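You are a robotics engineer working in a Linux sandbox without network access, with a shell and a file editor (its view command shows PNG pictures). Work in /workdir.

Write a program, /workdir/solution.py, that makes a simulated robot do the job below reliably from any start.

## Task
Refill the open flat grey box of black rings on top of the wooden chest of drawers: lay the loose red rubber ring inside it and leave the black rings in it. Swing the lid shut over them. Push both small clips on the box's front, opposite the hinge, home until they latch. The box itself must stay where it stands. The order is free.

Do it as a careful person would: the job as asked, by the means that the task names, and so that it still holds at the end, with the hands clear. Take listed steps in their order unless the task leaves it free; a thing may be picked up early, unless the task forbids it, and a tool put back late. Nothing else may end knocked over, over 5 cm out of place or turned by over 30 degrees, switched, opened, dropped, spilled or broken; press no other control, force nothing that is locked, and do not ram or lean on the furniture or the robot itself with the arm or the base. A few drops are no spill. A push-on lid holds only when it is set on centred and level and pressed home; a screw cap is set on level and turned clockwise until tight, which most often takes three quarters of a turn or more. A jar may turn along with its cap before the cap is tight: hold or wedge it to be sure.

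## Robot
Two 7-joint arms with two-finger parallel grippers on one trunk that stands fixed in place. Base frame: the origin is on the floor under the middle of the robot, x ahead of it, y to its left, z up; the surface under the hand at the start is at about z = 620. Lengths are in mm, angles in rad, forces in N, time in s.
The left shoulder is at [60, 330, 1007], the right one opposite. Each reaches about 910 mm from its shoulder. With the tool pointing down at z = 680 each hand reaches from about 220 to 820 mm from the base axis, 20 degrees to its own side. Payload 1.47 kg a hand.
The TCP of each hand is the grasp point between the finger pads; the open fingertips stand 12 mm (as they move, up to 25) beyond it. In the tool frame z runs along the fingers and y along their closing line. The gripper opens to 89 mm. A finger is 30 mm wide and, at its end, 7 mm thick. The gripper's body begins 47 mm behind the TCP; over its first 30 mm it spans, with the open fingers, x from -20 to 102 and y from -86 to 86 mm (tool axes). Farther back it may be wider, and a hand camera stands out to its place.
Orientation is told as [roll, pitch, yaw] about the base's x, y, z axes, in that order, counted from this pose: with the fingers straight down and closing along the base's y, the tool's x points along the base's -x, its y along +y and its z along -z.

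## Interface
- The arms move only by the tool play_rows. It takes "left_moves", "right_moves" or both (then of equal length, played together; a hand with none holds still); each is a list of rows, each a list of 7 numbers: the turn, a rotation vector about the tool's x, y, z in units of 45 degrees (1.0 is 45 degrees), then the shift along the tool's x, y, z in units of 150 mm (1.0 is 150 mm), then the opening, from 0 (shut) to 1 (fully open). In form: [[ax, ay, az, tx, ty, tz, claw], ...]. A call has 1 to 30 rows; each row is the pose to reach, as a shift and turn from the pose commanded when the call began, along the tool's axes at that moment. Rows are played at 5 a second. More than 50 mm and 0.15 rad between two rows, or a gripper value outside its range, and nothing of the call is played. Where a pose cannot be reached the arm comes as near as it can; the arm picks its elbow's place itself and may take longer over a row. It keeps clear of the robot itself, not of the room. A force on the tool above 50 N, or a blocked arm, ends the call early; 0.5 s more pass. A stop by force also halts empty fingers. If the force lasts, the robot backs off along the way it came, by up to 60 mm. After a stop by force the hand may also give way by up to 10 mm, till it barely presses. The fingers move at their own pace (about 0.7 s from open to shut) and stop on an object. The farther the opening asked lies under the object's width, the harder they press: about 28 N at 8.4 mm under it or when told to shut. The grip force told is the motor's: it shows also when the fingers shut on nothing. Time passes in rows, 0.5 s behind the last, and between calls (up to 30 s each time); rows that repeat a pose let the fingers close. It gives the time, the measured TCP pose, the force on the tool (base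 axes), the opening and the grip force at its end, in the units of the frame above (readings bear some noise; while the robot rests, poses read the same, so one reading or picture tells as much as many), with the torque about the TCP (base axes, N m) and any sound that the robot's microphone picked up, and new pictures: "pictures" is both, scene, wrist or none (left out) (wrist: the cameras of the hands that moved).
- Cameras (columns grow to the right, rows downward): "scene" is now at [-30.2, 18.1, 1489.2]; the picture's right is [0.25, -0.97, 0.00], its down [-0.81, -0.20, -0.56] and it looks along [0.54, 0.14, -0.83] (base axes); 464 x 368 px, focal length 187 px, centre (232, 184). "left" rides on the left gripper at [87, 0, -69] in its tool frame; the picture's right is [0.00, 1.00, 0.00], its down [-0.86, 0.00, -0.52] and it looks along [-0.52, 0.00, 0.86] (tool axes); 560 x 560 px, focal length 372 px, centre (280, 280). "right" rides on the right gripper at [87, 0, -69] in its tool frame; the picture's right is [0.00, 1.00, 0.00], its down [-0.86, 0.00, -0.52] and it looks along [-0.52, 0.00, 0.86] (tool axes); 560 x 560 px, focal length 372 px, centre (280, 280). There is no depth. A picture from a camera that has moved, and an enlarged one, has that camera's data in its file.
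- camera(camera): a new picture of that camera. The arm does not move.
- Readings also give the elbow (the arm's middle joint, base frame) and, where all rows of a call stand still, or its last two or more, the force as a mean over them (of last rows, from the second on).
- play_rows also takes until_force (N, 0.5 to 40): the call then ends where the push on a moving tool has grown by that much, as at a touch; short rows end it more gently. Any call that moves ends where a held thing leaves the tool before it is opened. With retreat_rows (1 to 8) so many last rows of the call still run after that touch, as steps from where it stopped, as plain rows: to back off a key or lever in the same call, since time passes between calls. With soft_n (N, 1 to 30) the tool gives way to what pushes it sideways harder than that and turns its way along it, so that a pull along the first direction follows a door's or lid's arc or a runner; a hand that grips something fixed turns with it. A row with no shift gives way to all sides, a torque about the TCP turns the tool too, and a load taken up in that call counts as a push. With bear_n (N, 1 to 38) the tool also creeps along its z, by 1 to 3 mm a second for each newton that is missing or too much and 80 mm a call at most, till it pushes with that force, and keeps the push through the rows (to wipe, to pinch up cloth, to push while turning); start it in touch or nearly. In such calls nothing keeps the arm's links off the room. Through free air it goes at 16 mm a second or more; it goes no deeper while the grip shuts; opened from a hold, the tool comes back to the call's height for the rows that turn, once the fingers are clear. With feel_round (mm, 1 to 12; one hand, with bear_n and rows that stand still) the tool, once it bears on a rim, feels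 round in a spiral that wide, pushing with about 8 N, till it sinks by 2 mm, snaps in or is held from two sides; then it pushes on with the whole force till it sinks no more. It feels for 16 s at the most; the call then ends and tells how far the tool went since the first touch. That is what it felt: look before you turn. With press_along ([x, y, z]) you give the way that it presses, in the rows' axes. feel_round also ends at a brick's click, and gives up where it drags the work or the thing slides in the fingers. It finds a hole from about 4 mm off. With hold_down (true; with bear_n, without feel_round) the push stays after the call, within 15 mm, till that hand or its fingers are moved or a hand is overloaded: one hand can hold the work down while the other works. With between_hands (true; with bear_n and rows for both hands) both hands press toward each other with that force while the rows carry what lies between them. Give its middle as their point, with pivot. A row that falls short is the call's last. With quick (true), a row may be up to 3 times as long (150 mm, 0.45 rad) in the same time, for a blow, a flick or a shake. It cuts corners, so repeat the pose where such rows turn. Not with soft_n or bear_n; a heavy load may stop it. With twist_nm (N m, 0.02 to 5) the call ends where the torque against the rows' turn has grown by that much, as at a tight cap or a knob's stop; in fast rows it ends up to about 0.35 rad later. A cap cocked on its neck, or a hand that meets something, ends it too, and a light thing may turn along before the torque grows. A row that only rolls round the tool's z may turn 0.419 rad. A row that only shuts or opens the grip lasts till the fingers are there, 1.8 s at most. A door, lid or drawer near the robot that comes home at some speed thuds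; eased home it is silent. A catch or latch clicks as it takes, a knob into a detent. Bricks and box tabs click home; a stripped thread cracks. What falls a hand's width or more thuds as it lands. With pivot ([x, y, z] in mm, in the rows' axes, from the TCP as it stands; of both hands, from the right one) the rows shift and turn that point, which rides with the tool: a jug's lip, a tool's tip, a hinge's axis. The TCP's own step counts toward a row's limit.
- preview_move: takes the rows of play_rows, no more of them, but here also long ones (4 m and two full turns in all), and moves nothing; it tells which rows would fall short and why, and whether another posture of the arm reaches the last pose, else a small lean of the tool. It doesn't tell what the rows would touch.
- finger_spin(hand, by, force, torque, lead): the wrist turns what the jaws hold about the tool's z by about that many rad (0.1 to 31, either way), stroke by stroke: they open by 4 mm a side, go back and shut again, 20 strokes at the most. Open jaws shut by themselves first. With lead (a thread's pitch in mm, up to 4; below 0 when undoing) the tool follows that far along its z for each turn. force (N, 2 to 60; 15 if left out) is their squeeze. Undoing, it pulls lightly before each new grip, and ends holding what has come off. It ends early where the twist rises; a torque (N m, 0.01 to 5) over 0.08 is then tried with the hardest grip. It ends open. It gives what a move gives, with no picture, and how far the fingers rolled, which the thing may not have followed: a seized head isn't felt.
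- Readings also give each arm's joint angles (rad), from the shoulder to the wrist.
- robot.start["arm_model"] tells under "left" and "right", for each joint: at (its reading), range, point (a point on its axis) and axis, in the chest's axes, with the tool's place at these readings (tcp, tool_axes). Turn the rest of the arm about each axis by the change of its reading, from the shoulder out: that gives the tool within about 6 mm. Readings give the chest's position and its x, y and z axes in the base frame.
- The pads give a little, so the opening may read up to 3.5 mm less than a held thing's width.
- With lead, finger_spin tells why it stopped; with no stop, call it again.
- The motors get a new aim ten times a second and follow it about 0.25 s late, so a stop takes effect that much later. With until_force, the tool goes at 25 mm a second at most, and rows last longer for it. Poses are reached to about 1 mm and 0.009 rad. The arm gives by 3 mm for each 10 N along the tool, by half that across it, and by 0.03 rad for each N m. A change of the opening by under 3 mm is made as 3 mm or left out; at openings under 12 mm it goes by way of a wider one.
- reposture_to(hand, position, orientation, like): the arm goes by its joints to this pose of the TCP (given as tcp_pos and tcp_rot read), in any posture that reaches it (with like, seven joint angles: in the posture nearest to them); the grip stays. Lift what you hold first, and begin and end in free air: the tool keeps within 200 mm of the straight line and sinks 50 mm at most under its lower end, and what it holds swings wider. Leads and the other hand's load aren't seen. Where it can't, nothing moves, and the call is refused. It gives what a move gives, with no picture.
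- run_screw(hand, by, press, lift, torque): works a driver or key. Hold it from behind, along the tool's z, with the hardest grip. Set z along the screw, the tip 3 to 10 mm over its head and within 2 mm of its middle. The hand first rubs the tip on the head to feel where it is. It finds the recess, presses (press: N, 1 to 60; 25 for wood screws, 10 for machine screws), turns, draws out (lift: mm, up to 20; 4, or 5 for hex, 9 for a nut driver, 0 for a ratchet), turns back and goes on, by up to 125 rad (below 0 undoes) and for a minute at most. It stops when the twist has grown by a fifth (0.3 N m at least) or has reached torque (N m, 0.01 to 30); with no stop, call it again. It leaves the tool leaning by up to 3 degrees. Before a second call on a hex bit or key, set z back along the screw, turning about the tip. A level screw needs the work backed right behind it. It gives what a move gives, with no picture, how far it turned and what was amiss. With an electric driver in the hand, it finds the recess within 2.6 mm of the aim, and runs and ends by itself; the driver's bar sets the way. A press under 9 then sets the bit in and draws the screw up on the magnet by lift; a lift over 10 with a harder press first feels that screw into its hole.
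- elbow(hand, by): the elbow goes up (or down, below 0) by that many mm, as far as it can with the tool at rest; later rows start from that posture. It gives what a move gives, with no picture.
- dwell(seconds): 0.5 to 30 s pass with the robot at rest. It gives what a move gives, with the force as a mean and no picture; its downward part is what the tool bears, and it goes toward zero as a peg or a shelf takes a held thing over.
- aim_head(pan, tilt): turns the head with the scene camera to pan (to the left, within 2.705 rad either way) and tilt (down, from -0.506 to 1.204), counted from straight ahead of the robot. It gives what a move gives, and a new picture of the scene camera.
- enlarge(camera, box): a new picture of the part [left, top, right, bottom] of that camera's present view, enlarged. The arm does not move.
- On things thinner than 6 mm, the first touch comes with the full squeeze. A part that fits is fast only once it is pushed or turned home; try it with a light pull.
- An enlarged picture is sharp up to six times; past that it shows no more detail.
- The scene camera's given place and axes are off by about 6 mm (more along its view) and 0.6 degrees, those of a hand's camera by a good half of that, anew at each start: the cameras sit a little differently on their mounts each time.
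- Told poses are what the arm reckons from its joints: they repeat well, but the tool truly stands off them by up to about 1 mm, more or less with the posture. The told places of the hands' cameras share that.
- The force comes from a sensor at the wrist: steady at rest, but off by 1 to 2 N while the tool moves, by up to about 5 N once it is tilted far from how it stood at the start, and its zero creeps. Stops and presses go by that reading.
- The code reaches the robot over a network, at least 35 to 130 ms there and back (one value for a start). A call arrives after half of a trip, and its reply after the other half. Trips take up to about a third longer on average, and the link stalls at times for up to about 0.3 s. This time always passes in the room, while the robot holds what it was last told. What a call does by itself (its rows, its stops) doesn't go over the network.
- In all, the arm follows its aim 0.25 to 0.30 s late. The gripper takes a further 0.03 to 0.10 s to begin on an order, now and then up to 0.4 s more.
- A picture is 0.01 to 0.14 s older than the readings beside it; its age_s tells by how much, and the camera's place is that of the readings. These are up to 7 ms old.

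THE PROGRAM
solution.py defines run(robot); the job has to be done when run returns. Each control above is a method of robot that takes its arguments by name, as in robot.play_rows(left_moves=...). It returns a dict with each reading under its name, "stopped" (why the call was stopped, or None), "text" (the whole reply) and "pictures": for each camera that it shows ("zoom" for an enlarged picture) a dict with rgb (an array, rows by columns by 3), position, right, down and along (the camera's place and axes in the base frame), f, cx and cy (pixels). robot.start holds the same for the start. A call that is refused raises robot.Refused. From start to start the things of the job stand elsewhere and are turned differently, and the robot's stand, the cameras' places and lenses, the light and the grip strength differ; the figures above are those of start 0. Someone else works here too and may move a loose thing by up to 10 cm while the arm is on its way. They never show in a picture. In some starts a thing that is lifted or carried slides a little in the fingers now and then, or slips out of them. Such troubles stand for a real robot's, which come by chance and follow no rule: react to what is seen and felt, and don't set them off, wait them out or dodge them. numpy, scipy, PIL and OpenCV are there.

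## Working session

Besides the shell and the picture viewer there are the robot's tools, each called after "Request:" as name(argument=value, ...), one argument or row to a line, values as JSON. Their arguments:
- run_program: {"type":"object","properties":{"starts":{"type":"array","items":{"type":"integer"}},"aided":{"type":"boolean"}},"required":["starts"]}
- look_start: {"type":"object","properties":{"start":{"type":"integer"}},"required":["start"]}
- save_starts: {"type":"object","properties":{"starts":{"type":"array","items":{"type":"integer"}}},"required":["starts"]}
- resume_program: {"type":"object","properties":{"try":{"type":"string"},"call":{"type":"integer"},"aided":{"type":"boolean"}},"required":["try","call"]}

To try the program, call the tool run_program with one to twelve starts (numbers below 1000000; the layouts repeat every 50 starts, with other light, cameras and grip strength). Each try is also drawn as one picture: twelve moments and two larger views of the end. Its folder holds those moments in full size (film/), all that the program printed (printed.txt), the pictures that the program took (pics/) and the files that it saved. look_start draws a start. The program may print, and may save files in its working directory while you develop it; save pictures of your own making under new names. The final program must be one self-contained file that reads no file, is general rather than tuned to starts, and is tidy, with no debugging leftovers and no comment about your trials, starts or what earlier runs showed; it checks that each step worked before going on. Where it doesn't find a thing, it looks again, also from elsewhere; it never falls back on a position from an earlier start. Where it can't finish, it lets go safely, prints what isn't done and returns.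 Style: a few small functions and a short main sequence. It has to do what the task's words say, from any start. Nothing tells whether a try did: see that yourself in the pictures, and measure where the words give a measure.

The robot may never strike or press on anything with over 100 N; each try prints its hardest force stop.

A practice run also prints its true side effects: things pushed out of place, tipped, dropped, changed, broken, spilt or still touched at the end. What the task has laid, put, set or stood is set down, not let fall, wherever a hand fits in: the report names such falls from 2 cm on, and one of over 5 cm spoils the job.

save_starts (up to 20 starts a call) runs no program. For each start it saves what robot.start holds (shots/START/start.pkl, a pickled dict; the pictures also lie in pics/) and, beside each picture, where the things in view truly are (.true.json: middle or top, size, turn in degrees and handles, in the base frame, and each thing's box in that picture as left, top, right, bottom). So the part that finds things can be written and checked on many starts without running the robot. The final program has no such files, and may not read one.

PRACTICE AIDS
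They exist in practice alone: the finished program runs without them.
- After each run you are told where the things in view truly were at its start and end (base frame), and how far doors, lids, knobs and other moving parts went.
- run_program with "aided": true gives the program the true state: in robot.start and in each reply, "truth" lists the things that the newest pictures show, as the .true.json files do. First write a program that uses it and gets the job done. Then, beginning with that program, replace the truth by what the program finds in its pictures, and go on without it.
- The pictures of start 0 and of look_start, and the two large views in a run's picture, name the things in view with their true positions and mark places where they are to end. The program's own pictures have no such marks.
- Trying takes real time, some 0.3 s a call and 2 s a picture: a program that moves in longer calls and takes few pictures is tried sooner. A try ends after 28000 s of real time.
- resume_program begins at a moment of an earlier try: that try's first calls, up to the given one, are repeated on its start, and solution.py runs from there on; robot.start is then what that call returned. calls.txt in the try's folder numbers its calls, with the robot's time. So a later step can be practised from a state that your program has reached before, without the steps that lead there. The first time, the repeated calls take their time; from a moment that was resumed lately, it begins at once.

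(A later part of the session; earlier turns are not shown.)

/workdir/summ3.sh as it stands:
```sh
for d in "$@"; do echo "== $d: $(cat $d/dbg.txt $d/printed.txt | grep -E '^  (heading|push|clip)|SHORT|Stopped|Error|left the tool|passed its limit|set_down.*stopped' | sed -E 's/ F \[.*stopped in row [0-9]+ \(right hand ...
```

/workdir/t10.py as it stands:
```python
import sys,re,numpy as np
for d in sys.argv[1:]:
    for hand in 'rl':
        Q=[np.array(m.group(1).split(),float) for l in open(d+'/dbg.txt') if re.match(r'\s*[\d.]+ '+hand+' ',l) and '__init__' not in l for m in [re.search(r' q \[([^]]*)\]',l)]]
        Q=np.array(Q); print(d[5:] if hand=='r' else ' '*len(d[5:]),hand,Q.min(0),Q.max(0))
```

Request:
run_program(
  starts=[150,250,132,102,70,127],
  aided=false,
)

```text
start 150: the program ran to its end; ended at 219 s after 101 calls; force stops 0; side effects: none; picture: runs/043_start150/film.png
truly, at the start (base frame, mm): silicone seal middle [292.0, -11.0, 623.0], turned 85.0 degrees; seal box middle [682.0, 183.0, 640.0], turned -114.0 degrees; seal box lid middle [876.0, 96.0, 812.0], turned to 102.1 degrees (shut 0.0, open 110.0); seal box left clip middle [548.0, 308.0, 664.0], turned to 30.0 degrees (shut 0.0, open 80.0); seal box right clip middle [499.0, 199.0, 664.0], turned to 30.0 degrees (shut 0.0, open 80.0)
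truly, at the end (base frame, mm): seal box middle [682.0, 184.0, 640.0], turned -114.0 degrees; seal box lid middle [682.0, 184.0, 681.0], turned to -0.0 degrees (shut 0.0, open 110.0); seal box left clip middle [561.0, 305.0, 668.0], turned to 0.0 degrees (shut 0.0, open 80.0); seal box right clip middle [512.0, 196.0, 668.0], turned to 0.0 degrees (shut 0.0, open 80.0); cap middle [328.0, -350.0, 749.0], turned 90.0 degrees; cap middle [388.0, -220.0, 749.0], turned 140.0 degrees; sample bottle middle [328.0, -350.0, 688.0], turned 90.0 degrees; ear defenders middle [388.0, 350.0, 661.0], turned 160.0 degrees
truly, parts that move: seal box lid turns from 0 (shut) to 110 (open) degrees: 102.1 at the start, -0 to 102.1 on the way, -0 at the end; seal box left clip turns from 0 (shut) to 80 (open) degrees: 30 at the start, 0 to 30.1 on the way, 0 at the end; seal box right clip turns from 0 (shut) to 80 (open) degrees: 30 at the start, -0 to 30 on the way, 0 at the end; top sheet stock chest drawer slides from 0 (shut) to 613 (open) mm: 0 at the start, 0 to 0 on the way, 0 at the end; second sheet stock chest drawer slides from 0 (shut) to 613 (open) mm: 0 at the start, 0 to 0 on the way, 0 at the end; third sheet stock chest drawer slides from 0 (shut) to 613 (open) mm: 0 at the start, 0 to 0 on the way, 0 at the end; counting scale pan slides from -3 (shut) to 14 (open) mm: 0 at the start, 0 to 0 on the way, 0 at the end; bearing packer lid turns from 0 (shut) to 100 (open) degrees: -0 at the start, -0 to -0 on the way, -0 at the end

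start 250: the program ran to its end; ended at 86 s after 42 calls; force stops 0; side effects: none; picture: runs/043_start250/film.png
truly, at the start (base frame, mm): silicone seal middle [292.0, -11.0, 623.0], turned 85.0 degrees; seal box middle [682.0, 182.0, 640.0], turned -114.0 degrees; seal box lid middle [876.0, 95.0, 812.0], turned to 102.1 degrees (shut 0.0, open 110.0); seal box left clip middle [548.0, 308.0, 664.0], turned to 30.0 degrees (shut 0.0, open 80.0); seal box right clip middle [499.0, 199.0, 664.0], turned to 30.0 degrees (shut 0.0, open 80.0); cap middle [388.0, -220.0, 749.0], turned 140.0 degrees
truly, at the end (base frame, mm): silicone seal middle [675.0, 159.0, 623.0], turned 85.0 degrees; seal box middle [688.0, 178.0, 646.0], turned -116.0 degrees; seal box lid middle [689.0, 180.0, 687.0], turned to -0.0 degrees (shut 0.0, open 110.0); seal box left clip middle [559.0, 309.0, 667.0], turned to 30.1 degrees (shut 0.0, open 80.0); seal box right clip middle [506.0, 201.0, 673.0], turned to 30.1 degrees (shut 0.0, open 80.0); cap middle [328.0, -350.0, 749.0], turned 90.0 degrees; cap middle [388.0, -220.0, 749.0], turned 140.0 degrees; sample bottle middle [328.0, -350.0, 688.0], turned 90.0 degrees; ear defenders middle [388.0, 350.0, 661.0], turned 160.0 degrees
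truly, parts that move: seal box lid turns from 0 (shut) to 110 (open) degrees: 102.1 at the start, -0 to 102.1 on the way, -0 at the end; seal box left clip turns from 0 (shut) to 80 (open) degrees: 30 at the start, 30 to 30.1 on the way, 30.1 at the end; seal box right clip turns from 0 (shut) to 80 (open) degrees: 30 at the start, 30 to 30.1 on the way, 30.1 at the end; top sheet stock chest drawer slides from 0 (shut) to 613 (open) mm: 0 at the start, 0 to 0 on the way, 0 at the end; second sheet stock chest drawer slides from 0 (shut) to 613 (open) mm: 0 at the start, 0 to 0 on the way, 0 at the end; third sheet stock chest drawer slides from 0 (shut) to 613 (open) mm: 0 at the start, 0 to 0 on the way, 0 at the end; battery charger switch turns from 0 (shut) to 90 (open) degrees: 0 at the start, 0 to 0 on the way, 0 at the end
Stopped: the red ring is not to be seen within reach. Not done: lay the ring in the box, shut the lid, latch the right clip, latch the left clip.

start 132: the program ran to its end; ended at 182 s after 87 calls; force stops 0; side effects: none; picture: runs/043_start132/film.png
truly, at the start (base frame, mm): silicone seal middle [290.0, 116.0, 623.0], turned 166.0 degrees; seal box middle [600.0, 50.0, 640.0], turned -120.0 degrees; seal box lid middle [802.0, -66.0, 803.0], turned to 110.0 degrees (shut 0.0, open 110.0); seal box left clip middle [480.0, 189.0, 664.0], turned to 30.0 degrees (shut 0.0, open 80.0); seal box right clip middle [420.0, 85.0, 664.0], turned to 30.0 degrees (shut 0.0, open 80.0); cap middle [400.0, -220.0, 749.0], turned 140.0 degrees
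truly, at the end (base frame, mm): silicone seal middle [589.0, 23.0, 626.0], turned 170.0 degrees; seal box middle [601.0, 52.0, 640.0], turned -120.0 degrees; seal box lid middle [601.0, 52.0, 681.0], turned to -0.0 degrees (shut 0.0, open 110.0); seal box left clip middle [492.0, 184.0, 668.0], turned to 0.0 degrees (shut 0.0, open 80.0); seal box right clip middle [432.0, 80.0, 668.0], turned to 0.0 degrees (shut 0.0, open 80.0); cap middle [340.0, -350.0, 749.0], turned 90.0 degrees; cap middle [400.0, -220.0, 749.0], turned 140.0 degrees; sample bottle middle [340.0, -350.0, 688.0], turned 90.0 degrees; ear defenders middle [400.0, 350.0, 661.0], turned 160.0 degrees
truly, parts that move: seal box lid turns from 0 (shut) to 110 (open) degrees: 110 at the start, -0 to 110 on the way, -0 at the end; seal box left clip turns from 0 (shut) to 80 (open) degrees: 30 at the start, -0 to 30.1 on the way, 0 at the end; seal box right clip turns from 0 (shut) to 80 (open) degrees: 30 at the start, -0 to 30.1 on the way, 0 at the end; top sheet stock chest drawer slides from 0 (shut) to 613 (open) mm: 0 at the start, 0 to 0 on the way, 0 at the end; second sheet stock chest drawer slides from 0 (shut) to 613 (open) mm: 0 at the start, 0 to 0 on the way, 0 at the end; third sheet stock chest drawer slides from 0 (shut) to 613 (open) mm: 0 at the start, 0 to 0 on the way, 0 at the end; counting scale pan slides from -3 (shut) to 14 (open) mm: 0 at the start, 0 to 0 on the way, 0 at the end; battery charger switch turns from 0 (shut) to 90 (open) degrees: 0 at the start, 0 to 0 on the way, 0 at the end

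start 102: the program ran to its end; ended at 192 s after 85 calls; force stops 0; side effects: none; picture: runs/043_start102/film.png
truly, at the start (base frame, mm): silicone seal middle [278.0, -317.0, 623.0], turned 92.0 degrees; seal box middle [666.0, -26.0, 640.0], turned -125.0 degrees; seal box lid middle [850.0, -153.0, 807.0], turned to 106.4 degrees (shut 0.0, open 110.0); seal box left clip middle [558.0, 123.0, 664.0], turned to 30.0 degrees (shut 0.0, open 80.0); seal box right clip middle [490.0, 24.0, 664.0], turned to 30.0 degrees (shut 0.0, open 80.0); cap middle [379.0, -270.0, 749.0], turned 140.0 degrees
truly, at the end (base frame, mm): seal box middle [667.0, -24.0, 640.0], turned -125.0 degrees; seal box lid middle [667.0, -24.0, 681.0], turned to -0.0 degrees (shut 0.0, open 110.0); seal box left clip middle [570.0, 118.0, 668.0], turned to 0.0 degrees (shut 0.0, open 80.0); seal box right clip middle [501.0, 19.0, 668.0], turned to 0.0 degrees (shut 0.0, open 80.0); cap middle [319.0, -400.0, 749.0], turned 90.0 degrees; cap middle [379.0, -270.0, 749.0], turned 140.0 degrees; sample bottle middle [319.0, -400.0, 688.0], turned 90.0 degrees; reagent bottle middle [379.0, -270.0, 688.0], turned 140.0 degrees; ear defenders middle [379.0, 300.0, 661.0], turned 160.0 degrees
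truly, parts that move: seal box lid turns from 0 (shut) to 110 (open) degrees: 106.4 at the start, -0 to 106.4 on the way, -0 at the end; seal box left clip turns from 0 (shut) to 80 (open) degrees: 30 at the start, 0 to 30.1 on the way, 0 at the end; seal box right clip turns from 0 (shut) to 80 (open) degrees: 30 at the start, 0 to 30.1 on the way, 0 at the end; top sheet stock chest drawer slides from 0 (shut) to 613 (open) mm: 0 at the start, 0 to 0 on the way, 0 at the end; second sheet stock chest drawer slides from 0 (shut) to 613 (open) mm: 0 at the start, 0 to 0 on the way, 0 at the end; third sheet stock chest drawer slides from 0 (shut) to 613 (open) mm: 0 at the start, 0 to 0 on the way, 0 at the end; battery charger switch turns from 0 (shut) to 90 (open) degrees: 0 at the start, 0 to 0 on the way, 0 at the end

start 70: the program ran to its end; ended at 177 s after 85 calls; force stops 0; side effects: none; picture: runs/043_start70/film.png
truly, at the start (base frame, mm): silicone seal middle [593.0, -382.0, 623.0], turned -56.0 degrees; seal box middle [697.0, -70.0, 640.0], turned -121.0 degrees; seal box lid middle [897.0, -189.0, 803.0], turned to 110.0 degrees (shut 0.0, open 110.0); seal box left clip middle [578.0, 70.0, 664.0], turned to 30.0 degrees (shut 0.0, open 80.0); seal box right clip middle [517.0, -33.0, 664.0], turned to 30.0 degrees (shut 0.0, open 80.0); cap middle [500.0, -337.0, 749.0], turned 140.0 degrees
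truly, at the end (base frame, mm): seal box middle [697.0, -69.0, 640.0], turned -121.0 degrees; seal box lid middle [697.0, -69.0, 681.0], turned to -0.0 degrees (shut 0.0, open 110.0); seal box left clip middle [590.0, 65.0, 668.0], turned to 0.0 degrees (shut 0.0, open 80.0); seal box right clip middle [528.0, -38.0, 668.0], turned to 0.0 degrees (shut 0.0, open 80.0); cap middle [440.0, -467.0, 749.0], turned 90.0 degrees; cap middle [500.0, -337.0, 749.0], turned 140.0 degrees; sample bottle middle [440.0, -467.0, 688.0], turned 90.0 degrees; reagent bottle middle [500.0, -337.0, 688.0], turned 140.0 degrees
truly, parts that move: seal box lid turns from 0 (shut) to 110 (open) degrees: 110 at the start, -0 to 110 on the way, -0 at the end; seal box left clip turns from 0 (shut) to 80 (open) degrees: 30 at the start, -0 to 30.1 on the way, 0 at the end; seal box right clip turns from 0 (shut) to 80 (open) degrees: 30 at the start, -0 to 30.1 on the way, 0 at the end; top sheet stock chest drawer slides from 0 (shut) to 613 (open) mm: 0 at the start, 0 to 0 on the way, 0 at the end; top cutter cabinet drawer slides from 0 (shut) to 315 (open) mm: 0 at the start, 0 to 0 on the way, 0 at the end; second sheet stock chest drawer slides from 0 (shut) to 613 (open) mm: 0 at the start, 0 to 0 on the way, 0 at the end; third sheet stock chest drawer slides from 0 (shut) to 613 (open) mm: 0 at the start, 0 to 0 on the way, 0 at the end; counting scale pan slides from -3 (shut) to 14 (open) mm: 0 at the start, 0 to 0 on the way, 0 at the end

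start 127: the program ran to its end; ended at 196 s after 87 calls; force stops 0; side effects: none; picture: runs/043_start127/film.png
truly, at the start (base frame, mm): silicone seal middle [320.0, -15.0, 623.0], turned -173.0 degrees; seal box middle [556.0, -50.0, 640.0], turned -120.0 degrees; seal box lid middle [758.0, -166.0, 803.0], turned to 110.0 degrees (shut 0.0, open 110.0); seal box left clip middle [436.0, 89.0, 664.0], turned to 30.0 degrees (shut 0.0, open 80.0); seal box right clip middle [376.0, -15.0, 664.0], turned to 30.0 degrees (shut 0.0, open 80.0); cap middle [356.0, -320.0, 749.0], turned 140.0 degrees
truly, at the end (base frame, mm): silicone seal middle [541.0, -76.0, 626.0], turned -177.0 degrees; seal box middle [555.0, -48.0, 640.0], turned -120.0 degrees; seal box lid middle [555.0, -48.0, 681.0], turned to -0.0 degrees (shut 0.0, open 110.0); seal box left clip middle [446.0, 84.0, 668.0], turned to 0.0 degrees (shut 0.0, open 80.0); seal box right clip middle [386.0, -19.0, 668.0], turned to 0.0 degrees (shut 0.0, open 80.0); cap middle [356.0, -320.0, 749.0], turned 140.0 degrees; cap middle [296.0, -450.0, 749.0], turned 90.0 degrees; reagent bottle middle [356.0, -320.0, 688.0], turned 140.0 degrees; sample bottle middle [296.0, -450.0, 688.0], turned 90.0 degrees
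truly, parts that move: seal box lid turns from 0 (shut) to 110 (open) degrees: 110 at the start, -0 to 110 on the way, -0 at the end; seal box left clip turns from 0 (shut) to 80 (open) degrees: 30 at the start, -0 to 30.1 on the way, 0 at the end; seal box right clip turns from 0 (shut) to 80 (open) degrees: 30 at the start, -0 to 30.1 on the way, 0 at the end; top sheet stock chest drawer slides from 0 (shut) to 613 (open) mm: 0 at the start, 0 to 0 on the way, 0 at the end; second sheet stock chest drawer slides from 0 (shut) to 613 (open) mm: 0 at the start, 0 to 0 on the way, 0 at the end; third sheet stock chest drawer slides from 0 (shut) to 613 (open) mm: 0 at the start, 0 to 0 on the way, 0 at the end; counting scale pan slides from -3 (shut) to 14 (open) mm: 0 at the start, 0 to 0 on the way, 0 at the end
```

```bash
cd /workdir && D=$(ls -d runs/* | tail -1 | cut -c1-8); bash summ3.sh ${D}_start*; python3 t10.py ${D}_start*
```

```text
== runs/043_start102:  heading 145 low True 6.1 6.1| 53.6 r shift<set_down<carry tip [651.6 -55. 4.7] touch | push True -15.6 -179.0 | clip -60.0 -0.99| push True -10.6 -178.9 | clip 60.0 -1.0|
== runs/043_start127:  heading 182 low True -13.4 -13.4| 52.6 r shift<set_down<carry tip [544.5 -78.4 4.9] touch | push True -14.6 -178.2 | clip -60.0 -0.6| push True -14.4 -178.1 | clip 60.0 -1.0|
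== runs/043_start132:  heading 143 low True 35.0 13.6| 49.9 r shift<set_down<carry tip [587.3 22.4 5.4] touch | push True -10.4 -176.5 | clip -60.0 -0.89| push True -18.5 -176.2 | clip 60.0 -1.0|
== runs/043_start150:  heading 49 low True 35.0 35.0| 42.9 r carry<refill<run tip [364.9 -2.1 13.4] the held thing left the tool; | heading 45 low True 35.0 35.0| 87.7 r shift<set_down<carry tip [671.7 154. 15.1] touch | push True -11.1 -178.0 | clip -60.0 -0.95| push True -9.6 -178.6 | clip 60.0 -1.0|
== runs/043_start250:  heading 48 low True 35.0 35.0| 52.4 r shift<set_down<carry tip [669.9 155.1 14.9] touch |Stopped: the red ring is not to be seen within reach. Not done: lay the ring in the box, shut the lid, latch the right clip, latch the left clip.|
== runs/043_start70:  heading 15 low True 25.3 25.3| 46.6 r shift<set_down<carry tip [684.8 -98.9 5. ] touch | push True -17.6 -178.2 | clip -60.0 -0.98| push True -12.9 -177.6 | clip 60.0 -1.0|
043_start102 r [-0.5 -1.  -0.7  1.1 -0.3 -0.4 -2.4] [0.8 1.1 0.3 3.1 2.3 1.5 2.6]
             l [ 0.1 -0.6 -0.3  1.7 -0.2  0.4  0.2] [0.4 0.7 0.3 2.2 0.  1.5 1.7]
043_start127 r [-0.8 -0.9 -0.6  1.7 -0.2 -0.5 -2.7] [1.2 0.8 0.5 2.8 2.3 1.5 2.4]
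             l [ 0.1 -0.6 -0.3  2.1 -0.5  0.3  0.2] [0.5 0.6 0.6 2.5 0.1 1.5 2.3]
043_start132 r [-0.5 -0.6 -0.3  1.3 -0.3 -0.3 -1.8] [0.9 1.1 0.4 2.6 2.5 1.5 2.7]
             l [-0.  -0.6 -0.3  2.  -0.4  0.3  0.2] [0.3 0.5 0.4 2.5 0.1 1.5 1.9]
043_start150 r [-2.3 -1.3 -0.5  0.4 -0.8  0.1 -2.1] [1.1 1.2 2.9 2.5 2.3 1.7 2.4]
             l [-0.1 -0.6 -0.3  1.8 -0.1  0.3  0.2] [ 0.2  0.6  0.1  2.4 -0.   1.5  1.5]
043_start250 r [-1.6 -0.7 -0.3  1.1 -0.8  0.2 -2.4] [0.7 1.3 2.  2.5 0.9 1.5 0.7]
             l [ 0.1 -0.6 -0.3  2.2 -0.1  1.5  0.2] [ 0.1 -0.6 -0.3  2.2 -0.1  1.5  0.2]
043_start70 r [ 0.  -0.6 -0.7  0.9 -0.1 -0.2 -1. ] [ 0.6  1.2 -0.   2.4  2.1  1.5  2.3]
            l [ 0.2 -0.6 -0.3  1.6 -0.2  0.5  0.2] [ 0.5  0.8  0.3  2.2 -0.   1.5  1.9]
```

```bash
cd /workdir && sed -n '/heading/,$p' runs/043_start250/dbg.txt | sed -E 's/ +/ /g' | cut -c1-230 | sed -n 6,24p; cat runs/043_start250/calls.txt | sed -n 17,26p
```

```text
 ring [290.5 -11. ] 1.0
 34.2 r play<pick_up<refill<run tip [290.9 -11.5 -5. ] F [-0.3 -0.6 0.9] w 70.0/0.5 q [ 0.6 0.6 0.3 2.4 -0.8 0.2 0.7] stopped in row 17 (right hand): the force on the tool changed by as much as was asked; the commanded pose now 
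 35.4 r play<pick_up<refill<run tip [290.3 -10.9 0.5] F [ 0.1 -0.1 0.2] w 70.0/0.1 q [ 0.5 0.6 0.3 2.4 -0.8 0.2 0.7] 
 37.1 r play<shift<grip<pick_up tip [290.3 -10.9 0.5] F [0.1 0.1 0. ] w 42.9/1.9 q [ 0.5 0.6 0.3 2.4 -0.8 0.2 0.7] 
 38.3 r play<pick_up<refill<run tip [290.7 -12. 1.5] F [ 0. 0. -0.1] w 42.2/1.3 q [ 0.5 0.6 0.3 2.4 -0.8 0.2 0.7] 
 40.1 r play<shift<grip<pick_up tip [290.6 -11.9 2. ] F [ 0.1 0.1 -0.1] w 24.4/8.7 q [ 0.5 0.6 0.3 2.4 -0.8 0.2 0.7] 
 41.5 r play<shift<pick_up<refill tip [290.9 -11.8 13.6] F [ 0.1 0.1 -0.2] w 24.4/8.9 q [ 0.5 0.6 0.3 2.4 -0.8 0.2 0.7] 
 48.1 r play<carry<refill<run tip [634.3 76.6 50.2] F [ 0.3 -0.2 -0.1] w 24.4/9.1 q [ 0.4 1.2 0.4 1.1 -0.5 0.9 -0. ] 
 50.0 r play<carry<refill<run tip [669.9 155.3 49.7] F [ 0.1 -0.1 -0.1] w 24.4/9.1 q [ 0.4 1.2 0.3 1.1 -0.7 0.4 0.2] 
 52.4 r play<shift<set_down<carry tip [669.9 155.1 14.9] F [ 0.2 -0.1 -0.1] w 24.4/8.6 q [ 0.5 1.3 0.3 1.1 -0.7 0.3 0.2] stopped in row 9 (right hand): the force on the tool changed by as much as was asked; the commanded pose now 
 54.2 r play<shift<grip<set_down tip [671. 155.9 17.6] F [-1.1 -3.1 7.4] w 58.4/0.7 q [ 0.5 1.3 0.3 1.1 -0.7 0.3 0.2] 
 56.0 r play<shift<set_down<carry tip [669.8 155.5 54.9] F [ 0.4 0. -0.2] w 58.1/0.1 q [ 0.4 1.2 0.3 1.2 -0.7 0.4 0.2] 
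 58.2 r play<shift<rise<look_down tip [668.7 154.7 309.9] F [-0.4 -0.2 -0.4] w 58.1/0.1 q [ 0.4 0.8 0.5 1.2 -0.5 0.8 0. ] 
 59.8 r play<travel<look_down<search tip [650.7 156.2 310.4] F [0. 0.1 0.2] w 88.8/0.0 q [ 0.4 0.8 0.5 1.2 -0.4 0.8 0.2] 
 cam [-1.8 5.3 0.9] 0.71
 spot [650. 200.] -24 0.75
 fit [684.3 179.5] -25.56 0.115 dark 0.067
 ring [734.5 77.5] 0.15
 red 0
17 41.5 s play_rows
18 48.1 s play_rows
19 50.0 s play_rows
20 52.4 s play_rows
21 54.2 s play_rows
22 56.0 s play_rows
23 58.2 s play_rows
24 59.8 s play_rows
25 59.9 s camera
26 61.7 s play_rows
```

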